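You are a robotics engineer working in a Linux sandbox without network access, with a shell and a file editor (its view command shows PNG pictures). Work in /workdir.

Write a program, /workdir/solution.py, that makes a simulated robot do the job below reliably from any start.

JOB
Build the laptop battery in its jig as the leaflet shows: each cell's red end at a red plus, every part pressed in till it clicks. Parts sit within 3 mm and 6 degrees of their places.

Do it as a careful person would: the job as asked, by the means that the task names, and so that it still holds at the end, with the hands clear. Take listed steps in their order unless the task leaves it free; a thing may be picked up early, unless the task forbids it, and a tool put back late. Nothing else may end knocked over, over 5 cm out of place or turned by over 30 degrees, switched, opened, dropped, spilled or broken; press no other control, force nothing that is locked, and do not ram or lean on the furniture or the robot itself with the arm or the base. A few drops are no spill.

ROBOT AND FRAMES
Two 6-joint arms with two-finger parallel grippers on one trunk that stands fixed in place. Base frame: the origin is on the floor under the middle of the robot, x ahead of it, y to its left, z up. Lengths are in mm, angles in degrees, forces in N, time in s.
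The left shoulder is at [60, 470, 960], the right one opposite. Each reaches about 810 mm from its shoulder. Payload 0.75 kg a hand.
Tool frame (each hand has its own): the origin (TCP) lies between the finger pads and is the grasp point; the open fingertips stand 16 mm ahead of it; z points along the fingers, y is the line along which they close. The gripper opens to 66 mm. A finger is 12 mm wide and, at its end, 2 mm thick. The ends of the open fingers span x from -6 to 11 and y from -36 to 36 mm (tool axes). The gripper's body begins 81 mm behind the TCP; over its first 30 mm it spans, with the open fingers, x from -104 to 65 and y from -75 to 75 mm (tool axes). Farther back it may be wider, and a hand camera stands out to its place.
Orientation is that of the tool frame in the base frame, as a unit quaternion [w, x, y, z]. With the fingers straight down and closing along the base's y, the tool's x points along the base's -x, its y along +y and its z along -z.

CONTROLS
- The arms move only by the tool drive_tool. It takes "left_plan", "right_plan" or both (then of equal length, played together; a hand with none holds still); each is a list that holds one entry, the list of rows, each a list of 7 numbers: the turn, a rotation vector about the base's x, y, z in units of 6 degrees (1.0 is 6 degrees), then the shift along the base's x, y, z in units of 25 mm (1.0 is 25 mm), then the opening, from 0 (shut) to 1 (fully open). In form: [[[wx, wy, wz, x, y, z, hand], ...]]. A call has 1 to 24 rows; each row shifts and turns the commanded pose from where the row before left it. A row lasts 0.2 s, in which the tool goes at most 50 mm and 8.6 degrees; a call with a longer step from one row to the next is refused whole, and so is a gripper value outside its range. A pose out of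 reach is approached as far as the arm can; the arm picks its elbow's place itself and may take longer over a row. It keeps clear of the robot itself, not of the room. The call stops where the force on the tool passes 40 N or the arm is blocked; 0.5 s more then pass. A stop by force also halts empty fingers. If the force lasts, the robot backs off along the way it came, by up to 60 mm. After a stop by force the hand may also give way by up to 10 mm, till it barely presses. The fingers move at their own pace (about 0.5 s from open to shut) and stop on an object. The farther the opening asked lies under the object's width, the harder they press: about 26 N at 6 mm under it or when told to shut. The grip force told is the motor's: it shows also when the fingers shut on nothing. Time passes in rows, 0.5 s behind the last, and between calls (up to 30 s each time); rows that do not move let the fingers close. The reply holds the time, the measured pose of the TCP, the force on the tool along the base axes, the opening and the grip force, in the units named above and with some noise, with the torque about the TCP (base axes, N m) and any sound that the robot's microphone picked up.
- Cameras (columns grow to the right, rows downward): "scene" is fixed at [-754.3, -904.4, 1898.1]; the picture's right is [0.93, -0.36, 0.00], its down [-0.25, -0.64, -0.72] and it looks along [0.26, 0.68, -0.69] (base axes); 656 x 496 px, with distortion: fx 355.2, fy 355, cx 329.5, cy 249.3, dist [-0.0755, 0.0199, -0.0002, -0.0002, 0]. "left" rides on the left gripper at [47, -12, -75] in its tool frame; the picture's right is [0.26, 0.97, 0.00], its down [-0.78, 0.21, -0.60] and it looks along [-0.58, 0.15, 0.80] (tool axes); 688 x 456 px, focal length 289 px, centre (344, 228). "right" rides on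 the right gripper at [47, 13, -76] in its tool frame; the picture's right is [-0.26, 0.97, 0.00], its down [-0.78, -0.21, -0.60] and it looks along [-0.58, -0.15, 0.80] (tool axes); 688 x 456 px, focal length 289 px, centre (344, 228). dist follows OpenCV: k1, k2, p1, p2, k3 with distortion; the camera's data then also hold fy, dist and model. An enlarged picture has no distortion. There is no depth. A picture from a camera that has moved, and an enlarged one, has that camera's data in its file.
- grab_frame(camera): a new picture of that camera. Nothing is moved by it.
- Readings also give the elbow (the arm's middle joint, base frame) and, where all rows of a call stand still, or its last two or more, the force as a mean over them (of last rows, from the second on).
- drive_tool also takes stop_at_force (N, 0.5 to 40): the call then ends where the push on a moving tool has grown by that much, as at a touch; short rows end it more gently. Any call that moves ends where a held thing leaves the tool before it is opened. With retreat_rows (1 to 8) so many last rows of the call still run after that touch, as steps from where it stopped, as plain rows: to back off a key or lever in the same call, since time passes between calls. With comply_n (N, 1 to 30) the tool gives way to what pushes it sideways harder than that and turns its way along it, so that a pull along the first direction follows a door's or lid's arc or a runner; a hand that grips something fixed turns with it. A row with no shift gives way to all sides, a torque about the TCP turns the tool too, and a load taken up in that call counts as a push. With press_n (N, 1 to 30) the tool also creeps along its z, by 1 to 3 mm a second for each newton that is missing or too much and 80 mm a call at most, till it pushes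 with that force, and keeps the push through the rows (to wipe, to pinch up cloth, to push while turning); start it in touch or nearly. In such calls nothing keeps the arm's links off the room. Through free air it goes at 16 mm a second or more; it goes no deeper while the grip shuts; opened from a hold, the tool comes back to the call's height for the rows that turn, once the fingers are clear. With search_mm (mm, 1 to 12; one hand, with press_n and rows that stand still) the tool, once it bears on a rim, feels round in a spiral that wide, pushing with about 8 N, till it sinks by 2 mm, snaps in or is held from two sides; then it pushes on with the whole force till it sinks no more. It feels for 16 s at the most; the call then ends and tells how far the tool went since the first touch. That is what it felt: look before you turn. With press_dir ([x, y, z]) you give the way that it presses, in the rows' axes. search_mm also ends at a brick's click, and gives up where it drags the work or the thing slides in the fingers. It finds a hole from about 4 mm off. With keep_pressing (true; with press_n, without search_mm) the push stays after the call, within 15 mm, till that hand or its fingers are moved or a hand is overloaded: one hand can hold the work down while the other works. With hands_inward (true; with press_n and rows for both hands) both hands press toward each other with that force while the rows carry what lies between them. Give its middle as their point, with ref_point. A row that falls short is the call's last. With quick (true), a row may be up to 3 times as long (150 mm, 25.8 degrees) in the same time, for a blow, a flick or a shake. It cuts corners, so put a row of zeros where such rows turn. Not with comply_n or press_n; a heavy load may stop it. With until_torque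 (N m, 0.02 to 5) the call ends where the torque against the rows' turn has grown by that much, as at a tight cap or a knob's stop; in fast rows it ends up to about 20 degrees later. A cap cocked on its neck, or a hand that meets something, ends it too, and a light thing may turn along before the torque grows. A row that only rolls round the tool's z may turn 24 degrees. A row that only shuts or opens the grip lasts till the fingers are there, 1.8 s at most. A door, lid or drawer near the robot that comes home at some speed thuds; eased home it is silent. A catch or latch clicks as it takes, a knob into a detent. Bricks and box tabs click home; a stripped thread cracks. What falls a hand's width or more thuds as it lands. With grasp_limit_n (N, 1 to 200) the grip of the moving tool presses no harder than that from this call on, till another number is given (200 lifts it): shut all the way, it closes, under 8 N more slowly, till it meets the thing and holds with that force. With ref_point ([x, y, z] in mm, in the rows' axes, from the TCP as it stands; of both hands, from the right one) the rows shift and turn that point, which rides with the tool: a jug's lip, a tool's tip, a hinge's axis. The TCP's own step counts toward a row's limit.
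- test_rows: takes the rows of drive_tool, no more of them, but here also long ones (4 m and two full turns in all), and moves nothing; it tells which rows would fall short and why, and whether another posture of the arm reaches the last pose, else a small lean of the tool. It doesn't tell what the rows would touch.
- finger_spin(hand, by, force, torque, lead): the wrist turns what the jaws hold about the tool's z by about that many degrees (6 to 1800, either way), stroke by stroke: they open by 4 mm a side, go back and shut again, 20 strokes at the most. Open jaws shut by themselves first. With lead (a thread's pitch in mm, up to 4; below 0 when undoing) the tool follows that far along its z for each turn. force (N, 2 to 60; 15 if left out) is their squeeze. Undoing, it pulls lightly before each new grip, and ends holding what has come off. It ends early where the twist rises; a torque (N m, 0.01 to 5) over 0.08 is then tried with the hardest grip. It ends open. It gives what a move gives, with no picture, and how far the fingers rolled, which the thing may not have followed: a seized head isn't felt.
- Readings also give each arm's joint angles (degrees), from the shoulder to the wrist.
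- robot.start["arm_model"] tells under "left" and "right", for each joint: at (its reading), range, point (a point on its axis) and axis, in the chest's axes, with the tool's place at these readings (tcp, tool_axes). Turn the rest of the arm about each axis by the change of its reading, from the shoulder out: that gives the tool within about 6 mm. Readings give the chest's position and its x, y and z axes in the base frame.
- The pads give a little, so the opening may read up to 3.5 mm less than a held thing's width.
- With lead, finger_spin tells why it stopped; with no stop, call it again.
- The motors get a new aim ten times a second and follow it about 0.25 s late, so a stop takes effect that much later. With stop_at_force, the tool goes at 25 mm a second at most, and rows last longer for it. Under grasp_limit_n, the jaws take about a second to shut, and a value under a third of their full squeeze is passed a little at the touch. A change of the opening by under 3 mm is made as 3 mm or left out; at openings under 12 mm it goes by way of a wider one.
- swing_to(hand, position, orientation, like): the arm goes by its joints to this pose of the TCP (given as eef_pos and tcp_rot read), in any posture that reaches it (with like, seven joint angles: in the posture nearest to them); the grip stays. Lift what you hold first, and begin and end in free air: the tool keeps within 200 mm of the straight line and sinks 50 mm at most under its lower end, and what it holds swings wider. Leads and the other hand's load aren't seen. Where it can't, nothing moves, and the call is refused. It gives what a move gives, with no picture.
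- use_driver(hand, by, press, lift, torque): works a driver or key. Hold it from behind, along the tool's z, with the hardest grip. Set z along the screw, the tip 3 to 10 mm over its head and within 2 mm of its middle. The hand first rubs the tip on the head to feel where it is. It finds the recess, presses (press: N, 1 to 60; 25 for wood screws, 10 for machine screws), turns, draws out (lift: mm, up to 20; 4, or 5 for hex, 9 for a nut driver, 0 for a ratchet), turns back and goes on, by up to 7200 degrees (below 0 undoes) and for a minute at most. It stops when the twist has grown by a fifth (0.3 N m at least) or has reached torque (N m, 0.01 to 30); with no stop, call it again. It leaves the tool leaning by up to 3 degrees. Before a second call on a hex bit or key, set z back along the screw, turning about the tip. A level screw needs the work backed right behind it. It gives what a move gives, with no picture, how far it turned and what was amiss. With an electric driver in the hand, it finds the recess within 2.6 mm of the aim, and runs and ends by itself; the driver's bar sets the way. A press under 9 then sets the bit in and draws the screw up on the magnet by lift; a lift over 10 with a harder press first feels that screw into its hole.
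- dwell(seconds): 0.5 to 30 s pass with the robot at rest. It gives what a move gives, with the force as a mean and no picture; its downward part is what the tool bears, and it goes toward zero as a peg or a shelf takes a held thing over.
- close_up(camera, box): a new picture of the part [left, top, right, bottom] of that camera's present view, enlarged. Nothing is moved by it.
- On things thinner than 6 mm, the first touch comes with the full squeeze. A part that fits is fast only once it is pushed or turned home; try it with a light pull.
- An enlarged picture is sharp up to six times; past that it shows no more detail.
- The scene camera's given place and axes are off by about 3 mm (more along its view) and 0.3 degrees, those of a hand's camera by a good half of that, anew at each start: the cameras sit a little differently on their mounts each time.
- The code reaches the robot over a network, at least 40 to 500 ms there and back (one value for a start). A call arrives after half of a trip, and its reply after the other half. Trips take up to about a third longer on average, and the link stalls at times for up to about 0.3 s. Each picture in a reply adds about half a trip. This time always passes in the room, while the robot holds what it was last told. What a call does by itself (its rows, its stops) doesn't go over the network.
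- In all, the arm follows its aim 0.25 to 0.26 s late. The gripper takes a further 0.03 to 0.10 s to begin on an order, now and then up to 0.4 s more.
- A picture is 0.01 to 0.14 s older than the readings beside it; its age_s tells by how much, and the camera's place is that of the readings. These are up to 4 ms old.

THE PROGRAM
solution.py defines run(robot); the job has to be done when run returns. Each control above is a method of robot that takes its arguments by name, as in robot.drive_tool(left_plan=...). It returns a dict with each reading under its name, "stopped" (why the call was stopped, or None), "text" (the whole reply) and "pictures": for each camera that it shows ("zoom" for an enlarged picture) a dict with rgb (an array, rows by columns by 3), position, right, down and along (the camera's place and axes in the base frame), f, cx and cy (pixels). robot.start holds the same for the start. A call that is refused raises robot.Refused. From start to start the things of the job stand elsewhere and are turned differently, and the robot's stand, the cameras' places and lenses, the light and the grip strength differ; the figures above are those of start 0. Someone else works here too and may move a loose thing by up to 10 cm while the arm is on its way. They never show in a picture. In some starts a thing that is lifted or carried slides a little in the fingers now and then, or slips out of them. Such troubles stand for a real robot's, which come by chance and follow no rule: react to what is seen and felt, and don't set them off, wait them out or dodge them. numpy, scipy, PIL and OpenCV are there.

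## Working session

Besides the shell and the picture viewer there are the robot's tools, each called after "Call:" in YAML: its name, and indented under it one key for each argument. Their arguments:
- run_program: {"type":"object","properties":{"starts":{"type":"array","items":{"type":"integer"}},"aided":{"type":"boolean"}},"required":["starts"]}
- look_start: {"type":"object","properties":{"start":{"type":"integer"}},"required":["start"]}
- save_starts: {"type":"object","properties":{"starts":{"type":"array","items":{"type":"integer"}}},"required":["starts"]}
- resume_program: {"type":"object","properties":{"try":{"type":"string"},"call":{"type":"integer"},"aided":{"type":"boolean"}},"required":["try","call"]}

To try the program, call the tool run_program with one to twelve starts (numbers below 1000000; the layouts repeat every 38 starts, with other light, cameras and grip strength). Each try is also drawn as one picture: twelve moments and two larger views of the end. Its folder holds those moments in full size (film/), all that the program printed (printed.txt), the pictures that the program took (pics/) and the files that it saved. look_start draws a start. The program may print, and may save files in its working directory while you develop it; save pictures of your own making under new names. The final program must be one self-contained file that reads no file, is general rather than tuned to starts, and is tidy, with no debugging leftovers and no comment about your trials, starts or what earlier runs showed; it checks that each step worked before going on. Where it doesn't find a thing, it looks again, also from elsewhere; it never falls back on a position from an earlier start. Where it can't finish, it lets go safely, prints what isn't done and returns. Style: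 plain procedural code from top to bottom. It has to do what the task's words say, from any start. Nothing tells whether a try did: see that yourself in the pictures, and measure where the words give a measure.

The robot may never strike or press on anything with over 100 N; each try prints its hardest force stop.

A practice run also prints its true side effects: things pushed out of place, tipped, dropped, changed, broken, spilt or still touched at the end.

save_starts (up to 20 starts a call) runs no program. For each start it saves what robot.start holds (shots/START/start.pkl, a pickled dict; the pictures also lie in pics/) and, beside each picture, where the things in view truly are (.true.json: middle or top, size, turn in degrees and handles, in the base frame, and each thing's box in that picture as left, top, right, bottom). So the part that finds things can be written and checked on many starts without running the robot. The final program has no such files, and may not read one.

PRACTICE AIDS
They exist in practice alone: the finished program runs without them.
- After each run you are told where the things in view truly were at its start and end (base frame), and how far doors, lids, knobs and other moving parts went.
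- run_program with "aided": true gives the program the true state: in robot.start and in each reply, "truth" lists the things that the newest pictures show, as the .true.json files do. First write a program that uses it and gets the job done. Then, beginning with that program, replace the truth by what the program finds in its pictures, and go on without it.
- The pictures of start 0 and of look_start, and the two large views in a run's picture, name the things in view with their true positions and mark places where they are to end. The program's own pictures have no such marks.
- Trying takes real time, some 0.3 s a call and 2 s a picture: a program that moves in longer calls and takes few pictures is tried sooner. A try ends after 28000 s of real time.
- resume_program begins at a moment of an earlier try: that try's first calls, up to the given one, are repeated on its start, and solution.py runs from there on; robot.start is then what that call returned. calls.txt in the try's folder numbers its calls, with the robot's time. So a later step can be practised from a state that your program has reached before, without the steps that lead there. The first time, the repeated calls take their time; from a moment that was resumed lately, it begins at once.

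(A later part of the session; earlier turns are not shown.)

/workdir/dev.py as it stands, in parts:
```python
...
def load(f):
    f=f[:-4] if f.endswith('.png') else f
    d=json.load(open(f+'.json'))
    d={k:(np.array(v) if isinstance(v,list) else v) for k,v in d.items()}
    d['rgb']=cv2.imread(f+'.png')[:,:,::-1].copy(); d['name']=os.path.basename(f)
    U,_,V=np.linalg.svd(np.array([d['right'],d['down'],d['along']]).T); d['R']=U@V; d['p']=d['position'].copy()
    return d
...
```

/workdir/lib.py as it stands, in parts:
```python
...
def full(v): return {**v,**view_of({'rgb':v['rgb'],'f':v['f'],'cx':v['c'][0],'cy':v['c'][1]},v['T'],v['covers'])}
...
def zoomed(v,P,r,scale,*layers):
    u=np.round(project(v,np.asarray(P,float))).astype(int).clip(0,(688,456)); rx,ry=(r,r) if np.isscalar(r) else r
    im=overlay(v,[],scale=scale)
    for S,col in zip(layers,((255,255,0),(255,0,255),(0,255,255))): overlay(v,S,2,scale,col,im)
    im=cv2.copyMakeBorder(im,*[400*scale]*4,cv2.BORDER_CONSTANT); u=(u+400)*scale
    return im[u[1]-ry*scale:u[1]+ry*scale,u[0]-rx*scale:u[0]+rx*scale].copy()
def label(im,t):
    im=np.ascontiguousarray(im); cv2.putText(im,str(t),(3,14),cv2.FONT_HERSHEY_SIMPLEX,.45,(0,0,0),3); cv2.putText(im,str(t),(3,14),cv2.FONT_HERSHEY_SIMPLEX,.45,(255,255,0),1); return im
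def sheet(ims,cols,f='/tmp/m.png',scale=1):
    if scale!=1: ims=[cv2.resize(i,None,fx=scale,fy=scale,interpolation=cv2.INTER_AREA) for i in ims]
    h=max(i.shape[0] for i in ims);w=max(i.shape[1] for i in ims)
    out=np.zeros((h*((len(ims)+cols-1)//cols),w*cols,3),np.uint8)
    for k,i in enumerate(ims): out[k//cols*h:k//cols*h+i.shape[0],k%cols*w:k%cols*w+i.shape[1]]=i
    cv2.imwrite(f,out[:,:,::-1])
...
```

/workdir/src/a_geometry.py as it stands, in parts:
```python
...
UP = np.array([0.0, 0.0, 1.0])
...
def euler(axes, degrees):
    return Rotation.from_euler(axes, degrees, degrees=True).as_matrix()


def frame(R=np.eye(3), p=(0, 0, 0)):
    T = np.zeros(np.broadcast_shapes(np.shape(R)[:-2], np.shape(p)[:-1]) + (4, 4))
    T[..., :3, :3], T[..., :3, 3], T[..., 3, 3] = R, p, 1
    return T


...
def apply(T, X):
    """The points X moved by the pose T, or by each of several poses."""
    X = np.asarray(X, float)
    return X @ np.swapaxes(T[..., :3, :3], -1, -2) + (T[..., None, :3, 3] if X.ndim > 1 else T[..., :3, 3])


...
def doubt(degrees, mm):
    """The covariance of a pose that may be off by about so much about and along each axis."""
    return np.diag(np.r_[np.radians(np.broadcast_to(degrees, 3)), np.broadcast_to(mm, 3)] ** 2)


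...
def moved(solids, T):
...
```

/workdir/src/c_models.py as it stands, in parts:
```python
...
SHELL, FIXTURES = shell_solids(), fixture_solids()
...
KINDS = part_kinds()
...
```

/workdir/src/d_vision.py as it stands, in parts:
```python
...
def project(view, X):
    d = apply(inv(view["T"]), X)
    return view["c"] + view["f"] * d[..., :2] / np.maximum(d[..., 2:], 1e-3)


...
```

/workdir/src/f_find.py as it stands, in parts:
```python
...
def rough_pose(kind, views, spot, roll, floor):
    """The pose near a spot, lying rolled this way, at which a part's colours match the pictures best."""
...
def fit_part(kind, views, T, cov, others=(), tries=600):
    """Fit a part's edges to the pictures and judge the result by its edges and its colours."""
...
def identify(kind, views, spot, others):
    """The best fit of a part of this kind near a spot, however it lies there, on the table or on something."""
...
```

```bash
cd /workdir && cat src/h_*.py xc.py x6.py lib.py t17.py t20.py lay.py
```

```text
# ---------------------------------------------------------------- taking, passing and seating a part

def backed(T, mm):
    return T @ frame(p=-mm * UP)


def others(arm, part):
    return [each for each in arm["parts"] if each is not part]


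def has_hold(arm):
    return abs(arm["width"] - arm["pinch"] + 1) < max(2.2, 0.2 * arm["pinch"])


def shut_on(robot, arm, part, hold):
    """Shut the fingers on a part, which the hold's grasp centres between them. Tells whether they have it."""
    set_fingers(robot, arm, 0)
    arm["pinch"] = hold["width"]
    if not has_hold(arm):
        return False
    meant, grasp = inv(hold["grasp"]), inv(tool_pose(arm)) @ part["T"]
    slip = numbers_of(grasp @ inv(meant)) * (0, 1, 0, 1, 0, 1)
    arm["holds"], arm["grasp"] = part, pose_of(slip) @ meant
    arm["grasp"][[0, 2], 3] = grasp[[0, 2], 3]
    arm["first_grasp"] = arm["grasp"]
    return True


def check_hold(robot, arm):
    """See how the part sits in the fingers. Tells the view, or None if the part is gone."""
    part = arm["holds"]
    view = look(robot, arm) if has_hold(arm) else None
    about_tips = frame(p=TIPS - 3 * UP)
    for start, degrees, mm in (("first_grasp", (2, 3, 1.5), (1, 0.4, 0.7)), ("grasp", (3, 14, 3), (5, 0.6, 5))):
        if view is None:
            break
        to_part = inv(arm[start]) @ about_tips
        R, A = to_part[:3, :3], np.eye(6)
        A[:3, :3], A[3:, 3:], A[3:, :3] = R, R, np.cross(to_part[:3, 3], R.T).T
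        found = fit_part(part["kind"], [view], tool_pose(arm) @ arm[start], A @ doubt(degrees, mm) @ A.T, others(arm, part))
        trace("held", arm, view, found, start)
        if found["share"] > 0.62 and found["surprise"] < 16:
            arm[start] = arm[start] if start == "first_grasp" else inv(tool_pose(arm)) @ found["T"]
            arm["grasp"] = inv(tool_pose(arm)) @ found["T"]
            arm["first_grasp"] = arm[start]
            carry(arm)
            return view
    if view is None:
        arm["holds"], part["sure"] = None, False
    return view


def pick(robot, arm, part, hold):
    """Take a lying part. Tells whether the hand has it afterwards."""
    set_fingers(robot, arm, hold["opening"])
    travel(robot, arm, joints_for(arm, backed(part["T"] @ hold["grasp"], 35)))
    view = look(robot, arm)
    found = fit_part(part["kind"], part["views"][-2:] + [view], part["T"], doubt(2, 1.5), others(arm, part))
    last = fit_part(part["kind"], [view], found["T"], doubt(0.2, 0.2), others(arm, part), 0)
    trace("pick", arm, view, found, last, part)
    if last["share"] < 0.5 or last["paint"] < 0.2:
        part["sure"] = False
        return False
    part["T"] = found["T"]
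    goal = part["T"] @ hold["grasp"]
    move(robot, arm, backed(goal, 22))
    play = settle(robot, arm, backed(goal, 8), goal[:3, 2], 0.9)
    thin = hand_room(goal[None], hold["opening"], scenery(arm)[:2])[0] < 1.6
    swing(robot, arm, joints_for(arm, shifted(goal, -1.5 * thin * UP)), play)
    if not shut_on(robot, arm, part, hold):
        set_fingers(robot, arm, hold["opening"])
        move(robot, arm, backed(goal, 35), 10)
        part["sure"] = False
        return False
    move(robot, arm, shifted(goal, 28 * UP), 8)
    return check_hold(robot, arm) is not None


def hand_over(robot, giver, hold):
    """Pass the part to the other hand. Tells whether that hand has it afterwards."""
    taker, part = giver["other"], giver["holds"]
    travel(robot, giver, joints_for(giver, hold["meeting"] @ inv(giver["grasp"])))
    if not check_hold(robot, giver):
        return False
    set_fingers(robot, taker, hold["width"] + 12)
    seen = part["T"]
    for mm in (55, 25):
        goal = backed(seen @ hold["grasp"], mm)
        travel(robot, taker, joints_for(taker, goal)) if mm > 50 else move(robot, taker, goal)
        view = look(robot, taker)
        found = fit_part(part["kind"], [view], part["T"], doubt(1.5, 1.5), others(taker, part))
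        trace("offer", taker, view, found, part)
        seen = found["T"] if found["share"] > 0.55 else part["T"]
    goal = seen @ hold["grasp"]
    play = settle(robot, taker, backed(goal, 10), goal[:3, 2], 1.0)
    swing(robot, taker, joints_for(taker, goal), play)
    part["T"] = seen
    leaver = giver if has_hold(giver) and shut_on(robot, taker, part, hold) else taker
    leaver["holds"] = None
    set_fingers(robot, leaver, leaver["pinch"] + 12)
    move(robot, leaver, backed(tool_pose(leaver), 55), 10)
    park(robot, leaver)
    return check_hold(robot, leaver["other"]) is not None and leaver is giver


def shell_pose(arm, view):
    """The shell has a little play in its jig: where this view shows it."""
    covered = {**view, "covers": view["covers"] + FIXTURES[1:] + placed(arm["parts"])}
    found = fit(SHELL, [covered], np.eye(4), doubt((0.05, 0.05, 0.3), (0.7, 0.7, 0.1)), 0)
    trace("shell", found)
    return found["T"] if found["share"] > 0.55 else np.eye(4)


def push_home(robot, arm, q, play, most):
    """Push down harder and harder until it clicks, then ease off. Tells whether it did."""
    clicks = arm["clicks"]
    for force in np.arange(5, most + 1, 4.5):
        stopped = swing(robot, arm, q, play + pushing(arm, q, force))
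        trace("push", arm, force)
        if stopped or arm["clicks"] > clicks:
            break
    swing(robot, arm, q, play)
    return arm["clicks"] > clicks


def insert(robot, arm, seat):
    """Lower the held part into its seat and let go. Tells whether it went in; if not, it is kept in the hand."""
    part = arm["holds"]
    kind = KINDS[part["kind"]]
    _, seat, drop = placing(arm, seat)
    shell, clicks = np.eye(4), arm["clicks"]

    def over(height, aside=(0, 0)):
        return shifted(shell @ seat, (*aside, height)) @ inv(arm["grasp"])

    travel(robot, arm, joints_for(arm, over(kind["rim"] + 16)))
    for aside in ((0, 0), (0, 0), (0.7, 0.7), (-0.7, -0.7), (0.7, -0.7), (-0.7, 0.7)):
        view = check_hold(robot, arm)
        if not view:
            return False
        shell = shell_pose(arm, view)
        move(robot, arm, over(kind["rim"] + 12, aside), 10)
        play = settle(robot, arm, over(kind["rim"] + 2, aside), -UP, 0.45, kind["half"][1])
        for height in np.linspace(kind["rim"], drop - 1.5 * (drop == 0), 4)[1:]:
            swing(robot, arm, joints_for(arm, over(height, aside)), play)
            trace("lower", arm, height, shell @ seat)
        if part["T"][2, 3] - seat[2, 3] < drop + 3:
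            break
        move(robot, arm, over(kind["rim"] + 12), 6)
    else:
        return False
    if drop == 0 and arm["clicks"] == clicks:
        push_home(robot, arm, joints_for(arm, over(0)), play, 19)
    arm["holds"], part["T"], part["clicked"] = None, shell @ seat, arm["clicks"] > clicks
    set_fingers(robot, arm, arm["pinch"] + 3)
    move(robot, arm, shifted(tool_pose(arm), 25 * UP), 8)
    return True


def press(robot, arms, part, along):
    """Press a part that lies in its seat with the shut fingertips, so far along it. Tells whether it clicked."""
    spot = apply(part["T"], KINDS[part["kind"]]["half"] * (0, along, 1))
    leans = [(a, b) for a in range(-50, 51, 10) for b in (-20, -10, 0, 10, 20)]
    R = (part["T"][:3, :3] @ euler("XY", leans)[:, None] @ euler("Z", np.arange(0, 360, 90)[:, None]) @ DOWN).reshape(-1, 3, 3)
    lowest = TIPS + np.outer(np.clip(-R[:, 2, 0] * 40, -5, 5), (1, 0, 0))
    T = frame(R, spot - (R @ lowest[..., None])[..., 0])
    narrow = KINDS[part["kind"]]["half"][0] < 4
    cost = 4 * (1 + R[:, 2, 2]) + 3 * narrow * np.abs(R[:, :, 0] @ part["T"][:3, 1]) + 2 * np.abs(R[:, 2, 0])
    cost[hand_room(shifted(T, UP), 0, scenery(arms[0], part)) < 0.3] = np.inf
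    costs = np.array([cost + posture_cost(arm, T, 20 * UP) + np.abs(joints_for(arm, T) - arm["q"]).sum(1) / 150 for arm in arms])
    which, i = np.unravel_index(np.argmin(costs), costs.shape)
    arm = arms[which]
    if not np.isfinite(costs.min()):
        return False
    park(robot, arm["other"])
    set_fingers(robot, arm, 0)
    travel(robot, arm, joints_for(arm, shifted(T[i], 20 * UP)))
    look(robot, arm)
    play = settle(robot, arm, shifted(T[i], 6 * UP), -UP, 0.8)
    clicks = arm["clicks"]
    swing(robot, arm, joints_for(arm, T[i]), play)
    trace("touch", arm, spot)
    if arm["clicks"] == clicks:
        push_home(robot, arm, joints_for(arm, T[i]), play, 33)
    move(robot, arm, shifted(T[i], 25 * UP), 10)
    return arm["clicks"] > clicks


import pickle,time
LOG=[]; R_=[None]
def say(*a): print(*a,file=open('trace.txt','a'))
def deg(T): return numbers_of(T)*np.r_[[57.3]*3,1,1,1]
def fs(f): return 'share %.2f seen %d sur %.1f'%(f['share'],f['seen'],f['surprise'])+(' paint %.2f'%f['paint'] if 'paint' in f else '')
def tip(arm): return apply(tool_pose(arm),TIPS)
def desc(l):
    G=l['grasp']; return '%s w%.0f tip%s a%s'%(l['arm']['hand'][0],l['width'],np.round(apply(G,TIPS)).astype(int).tolist(),np.round(G[:3,2],1).tolist())+(' @%s'%np.round(l['meeting'][:3,3]).astype(int).tolist() if 'meeting' in l else '')
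def trace(tag,*a):
    robot=R_[0]; n=robot.n
    if tag in('look','jig') and a[2]:
        arm,view,found=a; say(n,'      ',tag,arm['hand'][0],np.round(arm['q']),fs(found),deg(found['T']))
    elif tag=='replies':
        for r in a[1]:
            h=[l for l in r['text'].split('\n') if l.startswith('heard')]
            if h or r['stopped']: say(n,'  !!',h,r['stopped'],a[0]['hand'],tip(a[0]),a[0]['force'])
    elif tag=='refused': say(n,'  !! refused',a[1])
    elif tag=='settle': say(n,'       settle',a[0]*np.r_[[57.3]*3,1,1,1])
    elif tag=='plan': say(n,'PLAN',a[0]['kind'],a[0]['T'][:3,3],'%.1f'%a[1][0],' | '.join(map(desc,a[1][1])))
    elif tag=='held':
        arm,view,f,start=a; k=arm['holds']['kind']; g=inv(tool_pose(arm))@f['T']
        say(n,'   held',start,fs(f),'w',arm['width'],'d',deg(g@inv(arm['first_grasp']))[:3],g[:3,3]-arm['first_grasp'][:3,3],'at',f['T'][:3,3],'true',true(k,f['T'][:3,3])); keep('held',arm,view,kind=k,P=f['T'])
    elif tag=='pick':
        arm,view,f,l,p=a; say(n,'   pick',fs(f),'last',fs(l),f['T'][:3,3],'true',true(p['kind'],f['T'][:3,3])); keep('pick',arm,view,kind=p['kind'],P=f['T'])
    elif tag=='offer':
        arm,view,f,p=a; say(n,'   offer',fs(f),deg(inv(p['T'])@f['T']),f['T'][:3,3],'true',true(p['kind'],f['T'][:3,3])); keep('offer',arm,view,kind=p['kind'],P=f['T'])
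    elif tag=='shell': say(n,'   shell',fs(a[0]),deg(a[0]['T']))
    elif tag=='push': say(n,'     push',a[1],'tip',tip(a[0]),'F',a[0]['force'])
    elif tag=='touch': say(n,'     touch',a[1],'tip',tip(a[0]),'F',a[0]['force'])
    elif tag=='lower': say(n,'     lower %.1f'%a[1],deg(a[0]['holds']['T']@frame(a[2][:3,:3].T))-np.r_[0,0,0,a[2][:3,3]],'F',a[0]['force'])
    elif tag=='spot' and a[2]: say(n,'   spot',a[0],a[1],fs(a[2]),'shown %.2f'%a[2]['shown'],a[2]['T'][:3,3])
    elif tag=='grain': pass
    elif tag=='seen':
        arm,view,f,p=a; say(n,'   seen',p['kind'],fs(f),deg(f['T']),'true',true(p['kind'],f['T'][:3,3])); keep('seen',arm,view,kind=p['kind'],P=f['T'])
    else: say(n,tag,*a)
def keep(tag,arm,v,**more):
    if v: pickle.dump((tag,R_[0].n,arm['hand'],{**{k:v[k] for k in('rgb','f','c','T','covers','q')},**more}),open('log.pkl','ab'))
    return v
NAME={'cell':'battery cell','plate':'contact plate','controller':'controller board','connector':'battery connector','lid':'battery lid'}
class Spy:
    def __init__(s,r):
        s.r=r; s.start=r.start; s.Refused=r.Refused; s.n=0; s.truth=r.start.get('truth',[]); R_[0]=s
        sh=[t['centre'] for t in s.truth if t['name']=='battery shell']; s.O=np.array(sh[0])-[9,0,10] if sh else None
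        np.set_printoptions(suppress=True,precision=2,linewidth=200)
    def __getattr__(s,k):
        def f(**kw):
            s.n+=1; r=getattr(s.r,k)(**kw)
            if r.get('truth'): s.truth=r['truth']
            return r
        return f
def true(kind,P):
    robot=R_[0]; c=[t for t in robot.truth if t['name']==NAME[kind]]
    if not c or robot.O is None: return None
    t=min(c,key=lambda t:np.linalg.norm(np.array(t['centre'])-robot.O-P)); return '%s %s/%s'%((np.array(t['centre'])-robot.O).astype(int).tolist(),t['yaw'],t.get('tilt'))
def close_look(robot,arm,P,d,V):
    L=np.linalg.norm(d); return look_at(robot,arm,[P-d,P,P+d],(135+L*.6,170+L*.6,230+L*.6),V)
def run(robot):
    robot=Spy(robot); s=robot.start; arms=[new_arm(s,h) for h in('right','left')]; parts=[]
    arms[0]['other'],arms[1]['other']=arms[1],arms[0]
    for a in arms: a['parts']=parts; measure_mount(a,s['pictures'][a['hand']])
    for a in arms: park(robot,a)
    for a in arms: get_bearings(robot,a); park(robot,a)
    for k,n in NAME.items():
        for t in {tuple(t['centre']):t for t in s['truth'] if t['name']==n}.values():
            P=np.array(t['centre'])-robot.O; R=euler('Z',t['yaw']+90)
            if k=='plate': R=euler('Z',90)
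            if k in('controller','connector'): R=R@euler('Y',90)
            parts.append({'kind':k,'T':frame(R,P),'seated':False,'sure':False})
    for kind,seat in STEPS:
        part=min((p for p in parts if p['kind']==kind and not p['seated']),key=lambda p:np.linalg.norm(p['T'][:3,3]-seat[:3,3]))
        say('=========',kind,seat[:3,3],'cpu',time.process_time())
        arm=min(arms,key=lambda a:abs(a['shoulder'][1]+a['base'][1,3]+a['errors'][4]-part['T'][1,3])); park(robot,arm['other']); set_fingers(robot,arm,66)
        V=[]
        for i in range(2):
            v=close_look(robot,arm,part['T'][:3,3],part['T'][:3,1]*KINDS[kind]['half'][1],V); V+=[v] if v else []
        f=identify(kind,V,part['T'][:3,3]*(1,1,0)-8*UP,others(arm,part)); part['T']=f['T']; part['views']=V
        e=print_evidence(kind,V,part['T']); trace('seen',arm,V[-1],f,part); say('evidence',e)
        if e<0: part['T']=part['T']@frame(KINDS[kind]['flip'])
        for n in range(5):
            route=plan(arms,part,seat)
            if not route: return
            arm=route[0]['arm']; park(robot,arm['other'])
            if arm['holds'] is not part: ok=pick(robot,arm,part,route[0])
            elif len(route)>1: ok=hand_over(robot,arm,route[1])
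            else:
                ok=insert(robot,arm,seat); break
            if not ok: break
        if not ok: say('FAILED'); return
        if not part['clicked']: say('press',press(robot,arms,part,0))
        part['seated']=True; arm=max(arms,key=lambda a:a['q'][1]); V=[look(robot,arm)]
        V+=[close_look(robot,arm,seat[:3,3],seat[:3,1]*KINDS[kind]['half'][1],V)]
        trace('seen',arm,V[-1],fit_part(kind,V,part['T'],doubt(2,1.5),others(arm,part)),part)
    for a in arms: park(robot,a)
"""development helpers: loads the sources and adds drawing"""
import glob,pickle,sys,time,json,os
for _f in sorted(glob.glob('/workdir/src/*.py')): exec(compile(open(_f).read(),_f,'exec'))
np.set_printoptions(suppress=True,precision=2,linewidth=200)
def trace(*a): pass
def full(v): return {**v,**view_of({'rgb':v['rgb'],'f':v['f'],'cx':v['c'][0],'cy':v['c'][1]},v['T'],v['covers'])}
def overlay(v,S,step=3,scale=1,col=(255,255,0),im=None):
    if im is None: im=cv2.resize(v['rgb'],None,fx=scale,fy=scale,interpolation=cv2.INTER_CUBIC)
    if S:
        X=edge_points(S,v,step)[0]
        for u in (project(v,X)+.5)*scale-.5: im[int(round(u[1])),int(round(u[0]))]=col
    return im
def crop(v,P,r,scale=3,size=None):
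    u=np.round(project(v,np.asarray(P,float))).astype(int); rx,ry=(r,r) if np.isscalar(r) else r
    im=cv2.copyMakeBorder(v['rgb'],400,400,400,400,cv2.BORDER_CONSTANT); u=u.clip(-100,(788,556))
    return im[400+u[1]-ry:400+u[1]+ry,400+u[0]-rx:400+u[0]+rx]
def zoomed(v,P,r,scale,*layers):
    u=np.round(project(v,np.asarray(P,float))).astype(int).clip(0,(688,456)); rx,ry=(r,r) if np.isscalar(r) else r
    im=overlay(v,[],scale=scale)
    for S,col in zip(layers,((255,255,0),(255,0,255),(0,255,255))): overlay(v,S,2,scale,col,im)
    im=cv2.copyMakeBorder(im,*[400*scale]*4,cv2.BORDER_CONSTANT); u=(u+400)*scale
    return im[u[1]-ry*scale:u[1]+ry*scale,u[0]-rx*scale:u[0]+rx*scale].copy()
def label(im,t):
    im=np.ascontiguousarray(im); cv2.putText(im,str(t),(3,14),cv2.FONT_HERSHEY_SIMPLEX,.45,(0,0,0),3); cv2.putText(im,str(t),(3,14),cv2.FONT_HERSHEY_SIMPLEX,.45,(255,255,0),1); return im
def sheet(ims,cols,f='/tmp/m.png',scale=1):
    if scale!=1: ims=[cv2.resize(i,None,fx=scale,fy=scale,interpolation=cv2.INTER_AREA) for i in ims]
    h=max(i.shape[0] for i in ims);w=max(i.shape[1] for i in ims)
    out=np.zeros((h*((len(ims)+cols-1)//cols),w*cols,3),np.uint8)
    for k,i in enumerate(ims): out[k//cols*h:k//cols*h+i.shape[0],k%cols*w:k%cols*w+i.shape[1]]=i
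    cv2.imwrite(f,out[:,:,::-1])
def load_log(run):
    f=open(glob.glob(f'/workdir/runs/{run}*/log.pkl')[0],'rb'); L=[]
    while True:
        try: L.append(pickle.load(f))
        except EOFError: return L
def show_log(run,pick,r=(150,110),scale=1,cols=4,draw=True):
    ims=[]
    for tag,n,h,v in load_log(run):
        if pick(tag,n,v):
            S=moved(KINDS[v['kind']]['solids'],v['P']) if draw and 'P' in v else []
            ims.append(label(zoomed(v,v['P'][:3,3],r,scale,S) if r else overlay(v,S,scale=scale),f"{n} {tag} {h} {v.get('kind','')}"))
    sheet(ims,cols)
from pm import *
import lib
NAME={'cell':'battery cell','plate':'contact plate','controller':'controller board','connector':'battery connector','lid':'battery lid'}
verbose=len(sys.argv)>1
def tr(tag,*a):
    if tag=='spot' and verbose: k,s,f=a; print('     ',k,s,f and {n:round(float(f[n]),2) for n in('paint','share','seen','shown')},f and f['T'][:3,3])
lib.trace=tr
for run in (sys.argv[1:] or RUNS):
    O,truth,LOG=pickle.load(open(f'runs/{run}/log.pkl','rb')); parts=[]; V=[]; t0=time.time()
    for t,h,v in LOG:
        if t in('cal','survey'): V.append(full(v)); spot_parts(parts,V,None)
    print(run,len(parts),'cpu %.1f'%(time.time()-t0))
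    for p in parts:
        c=[t for t in truth if t['name']==NAME[p['kind']]]; d=[p['T'][:3,3]-(np.array(t['centre'])-O) for t in c]; i=np.argmin(np.linalg.norm(d,axis=1))
        print('  %-10s'%p['kind'],d[i],'yaw %.0f'%((np.degrees(np.arctan2(-p['T'][0,1],p['T'][1,1]))-90-c[i]['yaw']+180)%360-180),p['T'][2,:3],c[i].get('tilt'))
from pm import *
KN={'controller board':'controller','battery connector':'connector','battery lid':'lid'}
for n,T,vs in pickle.load(open('inst.pkl','rb')):
    if n in KN:
        k=KN[n]; vs=[full(v) for v in vs]; f=identify(k,vs,T[:3,3],[]); T=f['T']
        print(k,round(f['share'],2),np.array(print_grains(k,vs,T,[]))*100,np.array(print_grains(k,vs,T@frame(KINDS[k]['flip']),[]))*100)
import json,numpy as np
def layout(s):
    T={}
    for c in ('scene','left','right'):
        for t in json.load(open(f'shots/{s}/pics/000_{c}.true.json'))['things']:
            T[(t['name'],tuple(t['centre']))]=t
    return list(T.values())
if __name__=='__main__':
  for s in range(20):
    L=layout(s); sh=[t for t in L if t['name']=='battery shell']
    if not sh: print(s,'no shell'); continue
    O=np.array(sh[0]['centre'])-[9,0,10]
    out=f'{s} J={O[:2].astype(int).tolist()} '
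    for n,k in (('controller board','K'),('battery connector','N'),('battery lid','L'),('contact plate','P'),('battery cell','C')):
        out+=' '+k+':'+' '.join('(%d,%d,%d;%d%s)'%(*(np.array(t['centre'])-O),t.get('yaw',0),'/%d'%t['tilt'] if 'tilt' in t and (t['tilt']!=90 or k in 'LP') else '') for t in L if t['name']==n)
    print(out)
```

```bash
cd /workdir && python lay.py; cat pm.py; ls runs; ls runs/020*; python - <<'E'
import pickle
I=pickle.load(open('/workdir/inst.pkl','rb'))
import collections
print(collections.Counter(n for n,_,_ in I), [len(v) for _,_,v in I])
E
```

```text
0 J=[468, 72]  K:(-86,-309,2;-52) N:(-102,-169,5;149) L:(128,-185,7;-95/0) P:(-40,-175,9;-90/0) (-40,-225,9;-90/0) C:(2,421,1;149/24) (0,270,9;90/0) (53,366,1;3/0) (-102,192,9;84/0) (0,180,9;-90/0) (105,163,9;22/0)
1 J=[418, 122]  K:(-26,-355,-1;84/91) N:(87,-305,5;-76) L:(185,-34,7;106/0) P:(-40,-175,9;-90/0) (-40,-225,9;-90/0) C:(-94,353,1;-11/0) (0,270,9;90/0) (17,358,1;103/0) (-95,167,9;146/0) (0,180,9;-90/0) (64,175,9;-54/0)
2 J=[368, -78]  K:(-75,-351,-6;8) N:(-26,-318,5;166) L:(203,-84,6;-72/7) P:(-40,-175,9;-90/0) (-40,-225,9;-90/0) C:(-39,362,1;118/0) (0,270,9;90/0) (68,363,1;-61/0) (-50,180,9;90/0) (0,180,9;-90/0) (131,180,9;-139/0)
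3 J=[418, -128]  K:(102,-286,2;-161) N:(89,-213,5;42) L:(166,-49,7;-65/0) P:(-40,-175,9;-90/0) (-40,-225,9;-90/0) C:(-99,335,6;113/11) (0,270,9;90/0) (15,368,1;-113/0) (-50,180,9;90/0) (0,180,9;-90/0) (90,167,9;-27/0)
4 J=[418, -128]  K:(106,-200,2;97) N:(-54,-352,-3;-164) L:(166,-31,7;92/0) P:(-40,-175,9;-90/0) (-40,-225,9;-90/0) C:(-92,296,9;-157/0) (0,270,9;90/0) (50,270,9;-90/0) (-99,118,9;-31/0) (0,180,9;-90/0) (75,151,9;96/0)
5 J=[418, -128]  K:(118,-235,2;-52) N:(-67,-7,5;-14) L:(182,-25,7;-135/0) P:(-40,-175,9;-90/0) (-40,-225,9;-90/0) C:(-97,283,9;175/0) (0,270,9;90/0) (79,306,9;-15/0) (-81,171,9;-64/0) (0,180,9;-90/0) (50,180,9;-90/0)
6 J=[418, -128]  K:(144,-223,2;141) N:(-123,-19,0;-102/180) L:(207,46,5;-93/10) P:(-40,-175,9;-90/0) (-40,-225,9;-90/0) C:(-50,270,9;-90/0) (0,270,9;90/0) (61,362,1;-166/0) (-133,189,1;89/77) (0,180,9;-90/0) (91,175,9;-81/0)
7 J=[368, 22]  K:(-68,-93,2;83) N:(-79,-367,-3;-67) L:(124,14,7;-100/0) P:(-40,-175,9;-90/0) (-40,-225,9;-90/0) C:(-83,305,9;-90/0) (0,270,9;90/0) (50,270,9;-90/0) (-99,144,9;-58/179) (0,180,9;-90/0) (50,180,9;-90/0)
8 J=[418, 22]  K:(-108,-135,1;-84/121) N:(-70,39,5;117) L:(163,-107,7;89/0) P:(-40,-175,9;-90/0) (-40,-225,9;-90/0) C:(-52,363,1;-124/0) (6,314,10;71/5) (123,277,9;-100/3) (-97,174,9;56/0) (0,180,9;-90/0) (78,168,9;147/72)
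9 J=[418, -28]  K:(-107,-136,2;-65/104) N:(-116,-289,2;137/79) L:(183,-144,7;56/0) P:(-40,-175,9;-90/0) (-40,-225,9;-90/0) C:(-98,265,9;-80/0) (0,270,9;90/0) (74,338,6;61/10) (-79,184,9;78/0) (0,180,9;-90/0) (78,164,9;-73/0)
10 J=[418, -128]  K: N:(-91,64,5;-171) L:(202,-56,6;126/5) P:(-40,-225,9;-90/0) C:(-50,270,9;-90/0) (0,270,9;90/0) (50,270,9;-90/0) (-91,182,9;-40/0) (0,180,9;-90/0) (111,107,9;-65/0)
11 J=[418, 22]  K:(133,-206,2;-124) N:(-102,-217,5;36) L:(119,85,7;98/0) P:(-40,-175,9;-90/0) (-40,-225,9;-90/0) C:(-54,367,1;152/0) (0,270,9;90/0) (77,354,1;9/0) (-50,180,9;90/0) (0,180,9;-90/0) (50,180,9;-90/0)
12 J=[418, -28]  K:(-97,-308,2;85) N:(-52,-116,5;83) L:(169,-187,7;39/0) P:(-40,-175,9;-90/0) (-40,-225,9;-90/0) C:(-118,408,1;-170/149) (0,270,9;90/0) (58,336,6;140/13) (-50,180,9;90/0) (0,180,9;-90/0) (50,180,9;-90/0)
13 J=[418, -28]  K:(-82,-143,2;89) N:(135,-197,5;120) L:(173,172,7;133/0) P:(-40,-175,9;-90/0) (-40,-225,9;-90/0) C:(-44,328,8;76/13) (0,270,9;90/0) (34,358,1;-35/0) (-73,176,9;165/0) (0,180,9;-90/0) (50,180,9;-90/0)
14 J=[368, 22]  K:(0,-336,-2;-13/101) N:(-66,-15,5;13) L:(129,-165,7;-91/0) P:(-40,-175,9;-90/0) (-40,-225,9;-90/0) C:(-34,367,1;149/0) (0,270,9;90/0) (50,270,9;-90/0) (-50,180,9;90/0) (0,180,9;-90/0) (62,173,9;14/0)
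15 J=[418, -28]  K:(122,-286,2;4) N:(-110,-257,4;-63/113) L:(111,-103,7;91/0) P:(-40,-175,9;-90/0) (-40,-225,9;-90/0) C:(-83,317,9;71/0) (-42,360,1;57/22) (69,339,6;50/11) (-50,180,9;90/0) (0,180,9;-90/0) (93,182,9;-108/0)
16 J=[368, 72]  K:(-79,-15,2;74) N:(95,-274,5;-26) L:(199,121,6;110/7) P:(-40,-175,9;-90/0) (-40,-225,9;-90/0) C:(-101,369,1;101/0) (0,270,9;90/0) (12,363,1;-85/0) (-50,180,9;90/0) (0,180,9;-90/0) (80,166,9;141/0)
17 J=[418, 22]  K:(139,-224,2;-81) N:(-86,-97,5;170) L:(158,125,7;96/0) P:(-40,-175,9;-90/0) (-40,-225,9;-90/0) C:(-100,262,9;10/0) (0,270,9;90/0) (59,322,9;110/15) (-90,144,9;-122/0) (0,180,9;-90/0) (50,180,9;-90/0)
18 J=[468, 22]  K:(121,-282,2;-31) N:(-88,-289,5;-98) L:(172,161,7;66/0) P:(-40,-175,9;-90/0) (-40,-225,9;-90/0) C:(-72,261,9;-145/0) (0,270,9;90/0) (54,365,1;106/0) (-97,166,9;50/0) (0,180,9;-90/0) (50,180,9;-90/0)
19 J=[418, -28]  K:(115,-196,2;-100) N:(-123,-134,-3;-116) L:(172,133,7;-122/0) P:(-40,-175,9;-90/0) (-40,-225,9;-90/0) C:(-78,349,5;110/93) (0,270,9;90/0) (32,363,1;100/0) (-97,221,9;-91/0) (0,180,9;-90/0) (50,180,9;-90/0)
from ba3 import *
def cell(P):
    p=type('o',(),P); c=circle(p.r,24); return [prism(c,1,-p.L,p.yb),prism(c,1,p.yb,p.L2)]
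def plate(P):
    p=type('o',(),P)
    return [box((-p.L,p.L),(-p.t,p.t),(-9,p.zs)),prism([(-p.t,p.zs),(p.t,p.zs),(p.t,p.zc),(p.tt,p.H),(-p.tt,p.H),(-p.t,p.zc)],0,-p.L2,p.L2)]
def ctrl(P):
    p=type('o',(),P)
    return [box((p.xf,p.xb),(-p.L,p.L),(-p.H,p.H))]+[box((p.xc,p.xf),(y-p.cw,y+p.cw),(p.z0,p.z1)) for y in(p.y0,p.y1,p.y2)]
def conn(P):
    p=type('o',(),P)
    return [box((-p.W,p.W),(-p.L,p.L),(-p.H,p.H))]+[decal(rectangle((-p.sw,p.sw),(i*p.sp-p.sl,i*p.sp+p.sl)),2,p.H) for i in range(-3,4)]
def lid(P):
    p=type('o',(),P)
    return [box((-p.W,p.W),(-p.L,p.L),(-p.H,p.H)),decal(rectangle((p.x0,p.x1),(p.y0,p.y1)),2,p.H)]
M={'battery cell':(cell,dict(r=9,L=32.5,L2=32.5,yb=-23)),'contact plate':(plate,dict(L=22,L2=19.5,t=2,tt=1,zs=0,zc=7,H=9)),
 'controller board':(ctrl,dict(xf=-1.5,xb=2.5,xc=-2.5,L=60,H=9,cw=6,z0=-7,z1=7,y0=-32,y1=0,y2=32)),'battery connector':(conn,dict(W=5.5,L=15.5,H=8.5,sw=4.5,sp=3.8,sl=.7)),'battery lid':(lid,dict(W=28,L=117,H=6.5,x0=-22,x1=22,y0=-68,y1=68))}
def starts(name,P,t):
    y=t['yaw']; Z=lambda a:euler('Z',a)
    if name=='battery cell': Rs=[Z(y+90)]
    elif name=='contact plate': Rs=[np.eye(3)]
    elif name=='battery lid': Rs=[Z(y+90)]
    elif name=='controller board': Rs=[Z(y+a)@euler('Y',90+b) for a in(90,-90) for b in(0,-25,25)]
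    else: Rs=[Z(y+a)@euler('Y',b) for a in(90,-90) for b in(90,0,180)]
    return [frame(R,P) for R in Rs]
RUNS=['016_start8','017_start6','017_start9','017_start14']
if __name__=='__main__':
    I=[]
    for run in RUNS:
        O,truth,LOG=pickle.load(open(f'runs/{run}/log.pkl','rb')); G={}
        for t,h,v in LOG:
            if type(t)==tuple: G.setdefault((t[0],tuple(t[1])),(t,[]))[1].append(full(v))
        for (name,P),(t,V) in G.items():
            for v in V: v['covers']=v['covers']+FIXTURES+SHELL
            S=M[name][0](M[name][1]); F=[fit(S,V,T,doubt(7,1.2),1500) for T in starts(name,P,t[2])]; f=max(F,key=lambda f:f['share'])
            print(run,name,np.round([f['share'] for f in F],2),f['seen'],f['T'][:3,3]-P); I.append((name,f['T'],[{k:x for k,x in v.items() if k not in('tone','kept')} for v in V]))
    pickle.dump(I,open('inst.pkl','wb'))
002_start0
003_start0
004_start0
005_start0
006_start7
007_start14
007_start7
008_start3
008_start7
009_start7
010_start7
011_start3
011_start8
012_start7
013_start7
014_start3
014_start8
015_start0
015_start15
015_start6
015_start8
016_start8
017_start14
017_start6
017_start9
018_start7
019_start7
020_start7
calls.txt
film
film.png
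log.pkl
pics
printed.txt
solution.py
trace.txt
Counter({'battery cell': 24, 'contact plate': 8, 'controller board': 4, 'battery lid': 4, 'battery connector': 4}) [3, 3, 3, 3, 3, 2, 2, 2, 2, 2, 2, 3, 3, 1, 1, 1, 1, 1, 1, 1, 1, 3, 3, 3, 1, 1, 3, 1, 1, 1, 1, 1, 1, 3, 3, 1, 1, 3, 1, 1, 1, 1, 1, 1]
```

View /workdir/start0/pics/000_scene.png

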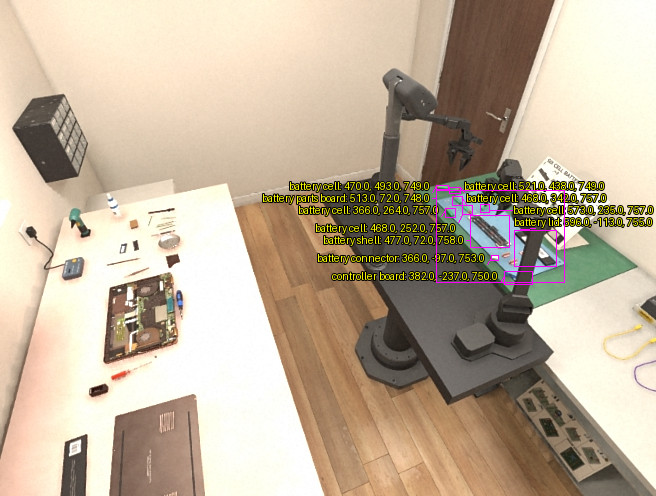

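```bash
cd /workdir && cat > t21.py <<'E'
from lib import *
import lib
KN={'controller board':'controller','battery connector':'connector','battery lid':'lid'}
ims=[]
for n,T,vs in pickle.load(open('inst.pkl','rb')):
    if n in KN:
        k=KN[n]; vs=[full(v) for v in vs]
        print(k,len(vs),T[:3,3],T[2,:3],[len(v['covers']) for v in vs],[round(np.linalg.norm(v['T'][:3,3]-T[:3,3])) for v in vs])
        for v in vs: v['covers']=v['covers'][:-len(FIXTURES+SHELL)]
        for roll in KINDS[k]['rolls']:
            s,P=rough_pose(k,vs,T[:3,3]*(1,1,0)-8*UP,roll,-8); print('   rough',roll,'%.2f'%s,P[:3,3],P[2,:3])
        f=identify(k,vs,T[:3,3]*(1,1,0)-8*UP,[])
        print('   ',{n:round(float(f[n]),2) for n in('paint','share','seen','shown')},f['T'][:3,3],f['T'][2,:3])
        r={'lid':(200,150),'controller':(133,100),'connector':(50,37)}[k]
        for v in vs[:1]: ims.append(label(cv2.resize(zoomed(v,T[:3,3],r,2,moved(KINDS[k]['solids'],f['T'])),(400,300),interpolation=cv2.INTER_AREA),k))
sheet(ims,4)
E
python t21.py
```

```text
controller 3 [-107.41 -135.53    0.53] [-0.91  0.07 -0.4 ] [90, 90, 90] [168, 173, 173]
   rough 90 0.94 [-108.51 -137.09    1.23] [-0.96 -0.03  0.29]
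   rough 0 0.49 [-108.22 -135.61    6.63] [-0.51  0.06  0.86]
    {'paint': 0.9, 'share': 0.91, 'seen': 569.0, 'shown': 1.0} [-107.75 -135.48    1.3 ] [-0.89 -0.07  0.46]
lid 3 [ 163.14 -107.74    5.45] [ 0.01 -0.    1.  ] [90, 90, 90] [208, 207, 206]
   rough 0 0.94 [ 163.14 -107.74    6.5 ] [0. 0. 1.]
   rough 180 0.43 [ 164.55 -112.67    6.5 ] [-0.  0. -1.]
    {'paint': 0.92, 'share': 0.6, 'seen': 847.0, 'shown': 0.97} [ 162.9  -107.88    5.16] [-0.02  0.01  1.  ]
connector 3 [-69.96  38.73   5.85] [-1.   -0.01 -0.02] [90, 90, 90] [144, 145, 142]
   rough 90 0.95 [-71.77  36.58   5.5 ] [-1.  0.  0.]
   rough 0 0.87 [-70.71  40.57   8.5 ] [0. 0. 1.]
    {'paint': 0.92, 'share': 0.81, 'seen': 203.0, 'shown': 1.0} [-70.09  38.43   6.18] [-1.   -0.01 -0.03]
controller 3 [ 143.88 -223.07    1.43] [-1.   -0.   -0.02] [90, 90, 90] [170, 175, 171]
   rough 90 0.96 [ 144.84 -221.06    2.5 ] [-1.  0.  0.]
   rough 0 0.52 [ 146.27 -221.14    9.  ] [0. 0. 1.]
    {'paint': 0.95, 'share': 0.99, 'seen': 605.0, 'shown': 1.0} [ 143.86 -223.06    2.03] [-1.   -0.   -0.03]
connector 3 [-123.09  -18.91    0.64] [ 0.    0.01 -1.  ] [90, 90, 90] [146, 142, 144]
   rough 90 0.88 [-123.29  -17.64   -2.5 ] [-1.  0.  0.]
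   rough 0 0.95 [-122.83  -20.38    0.5 ] [0. 0. 1.]
    {'paint': 0.95, 'share': 0.9, 'seen': 220.0, 'shown': 1.0} [-123.09  -18.91    0.74] [ 0.   -0.01  1.  ]
lid 3 [206.8   45.61   3.78] [-0.17 -0.01  0.98] [90, 90, 90] [240, 243, 207]
   rough 0 0.92 [207.5   48.65   2.53] [0.14 0.   0.99]
   rough 180 0.50 [209.18  48.48   2.53] [-0.14  0.   -0.99]
    {'paint': 0.91, 'share': 0.97, 'seen': 1000.0, 'shown': 0.97} [206.75  45.84   3.94] [0.17 0.01 0.99]
controller 3 [-106.62 -135.86    1.98] [-0.96 -0.12  0.26] [90, 90, 90] [170, 172, 171]
   rough 90 0.90 [-107.31 -136.62    1.23] [-0.99 -0.07  0.15]
   rough 0 0.47 [-108.28 -133.56    7.02] [ 0.  -0.1  1. ]
    {'paint': 0.88, 'share': 0.97, 'seen': 557.0, 'shown': 1.0} [-106.76 -135.92    2.38] [-0.96 -0.11  0.24]
connector 3 [-115.63 -289.16    2.14] [-0.96  0.24 -0.16] [90, 90, 90] [142, 146, 146]
   rough 90 0.95 [-114.97 -288.9     2.86] [-0.96 -0.25  0.15]
   rough 0 0.88 [-117.62 -287.87    4.55] [0.   0.25 0.97]
    {'paint': 0.94, 'share': 0.97, 'seen': 197.0, 'shown': 1.0} [-115.63 -289.1     2.3 ] [-0.95 -0.25  0.17]
lid 3 [ 182.9  -143.81    6.4 ] [-0.01  0.    1.  ] [90, 90, 90] [206, 206, 208]
   rough 0 0.95 [ 178.48 -144.52    6.5 ] [0. 0. 1.]
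   rough 180 0.18 [ 205.8  -192.29    5.85] [ 0.07 -0.03 -1.  ]
    {'paint': 0.94, 'share': 1.0, 'seen': 878.0, 'shown': 1.0} [ 182.77 -143.98    6.5 ] [ 0.01 -0.    1.  ]
controller 3 [  -0.56 -335.91   -2.64] [-0.99 -0.05 -0.15] [90, 90, 90] [171, 170, 172]
   rough 90 0.50 [  32.3  -342.07   -5.5 ] [-1.  0.  0.]
   rough 0 0.42 [ -26.03 -390.57    1.  ] [0. 0. 1.]
    {'paint': 0.53, 'share': 0.71, 'seen': 559.0, 'shown': 0.97} [  30.47 -343.19   -3.23] [-0.98  0.05  0.21]
connector 3 [-66.08 -14.97   5.23] [-1.    0.01  0.  ] [90, 90, 90] [142, 145, 144]
   rough 90 0.95 [-66.14 -12.17   5.5 ] [-1.  0.  0.]
   rough 0 0.88 [-66.53 -15.27   8.5 ] [0. 0. 1.]
    {'paint': 0.91, 'share': 0.94, 'seen': 154.0, 'shown': 1.0} [-66.06 -14.91   5.34] [-1.    0.   -0.02]
lid 3 [ 129.   -164.92    6.85] [0.01 0.   1.  ] [90, 90, 90] [207, 204, 207]
   rough 0 0.96 [ 128.5  -163.09    6.5 ] [0. 0. 1.]
   rough 180 0.45 [ 127.27 -161.7     6.5 ] [-0.  0. -1.]
    {'paint': 0.95, 'share': 1.0, 'seen': 884.0, 'shown': 0.97} [ 129.02 -164.82    6.89] [0.01 0.   1.  ]
```

View /tmp/m.png

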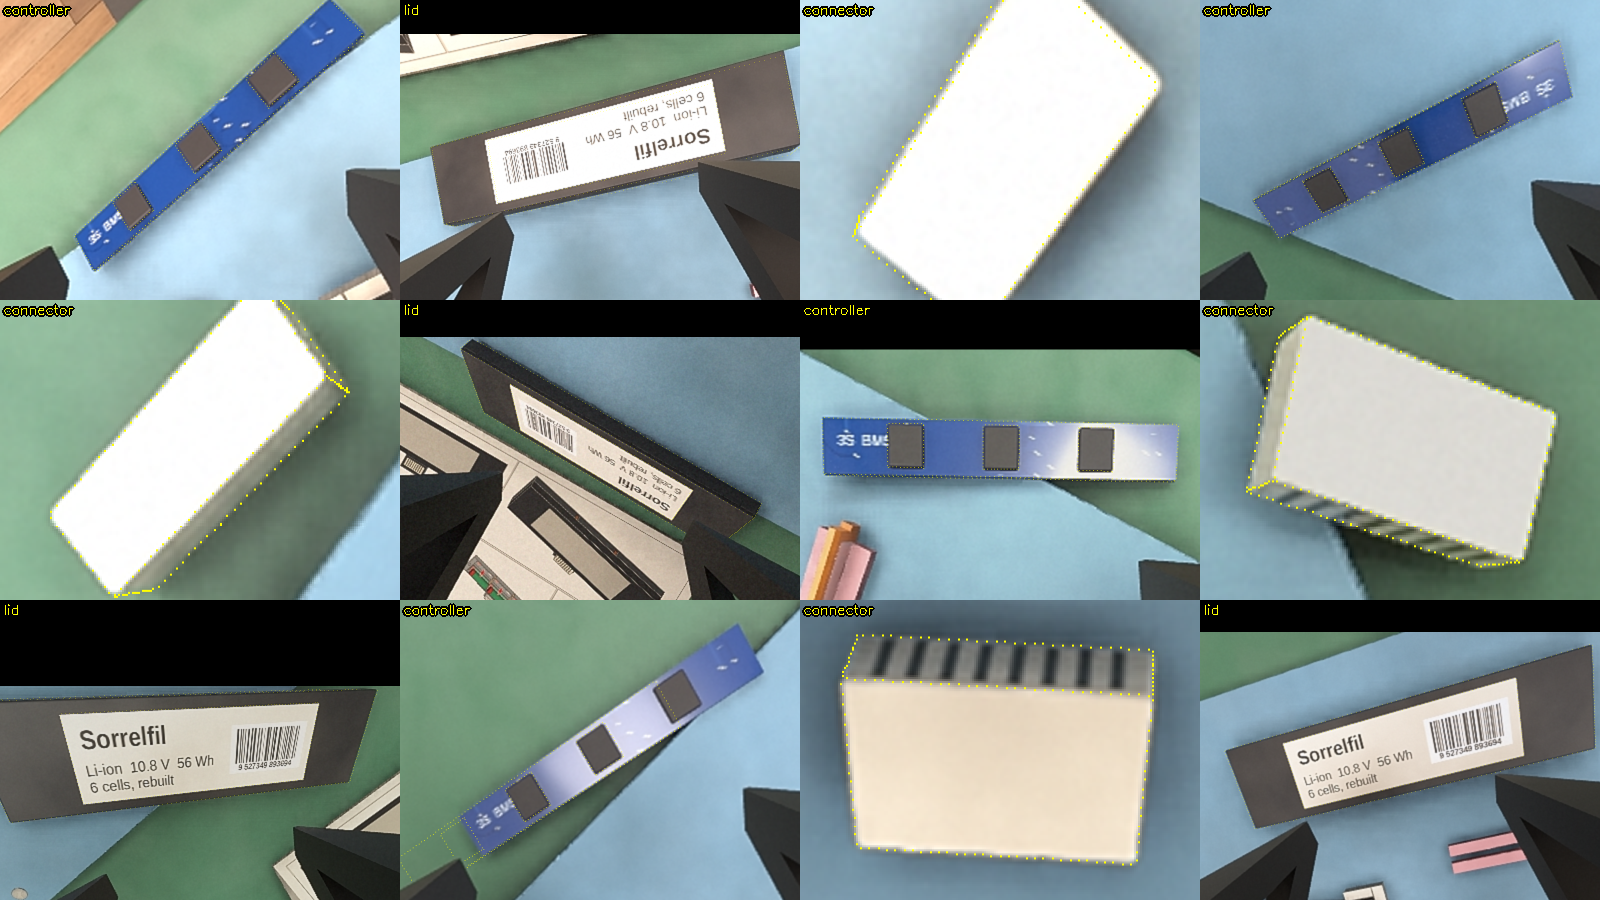

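```bash
cd /workdir && cat > t22.py <<'E'
from lib import *
import lib
ims=[]
for n,T,vs in pickle.load(open('inst.pkl','rb')):
    if n=='controller board':
        k='controller'; vs=[full(v) for v in vs]
        T=fit_part(k,vs,T,doubt(8,1.5))['T']
        if T[2,0]>0: T=T@frame(euler('Z',180))
        y,z=np.meshgrid(np.arange(62,-62,-1/6),np.arange(10,-10,-1/6)); X=apply(T,np.stack([y*0-.8,y,z],-1))
        for v in vs: ims.append(cv2.remap(v['rgb'],project(v,X).astype(np.float32),None,cv2.INTER_LINEAR))
sheet(ims,2)
E
python t22.py
```

```text
(no output)
```

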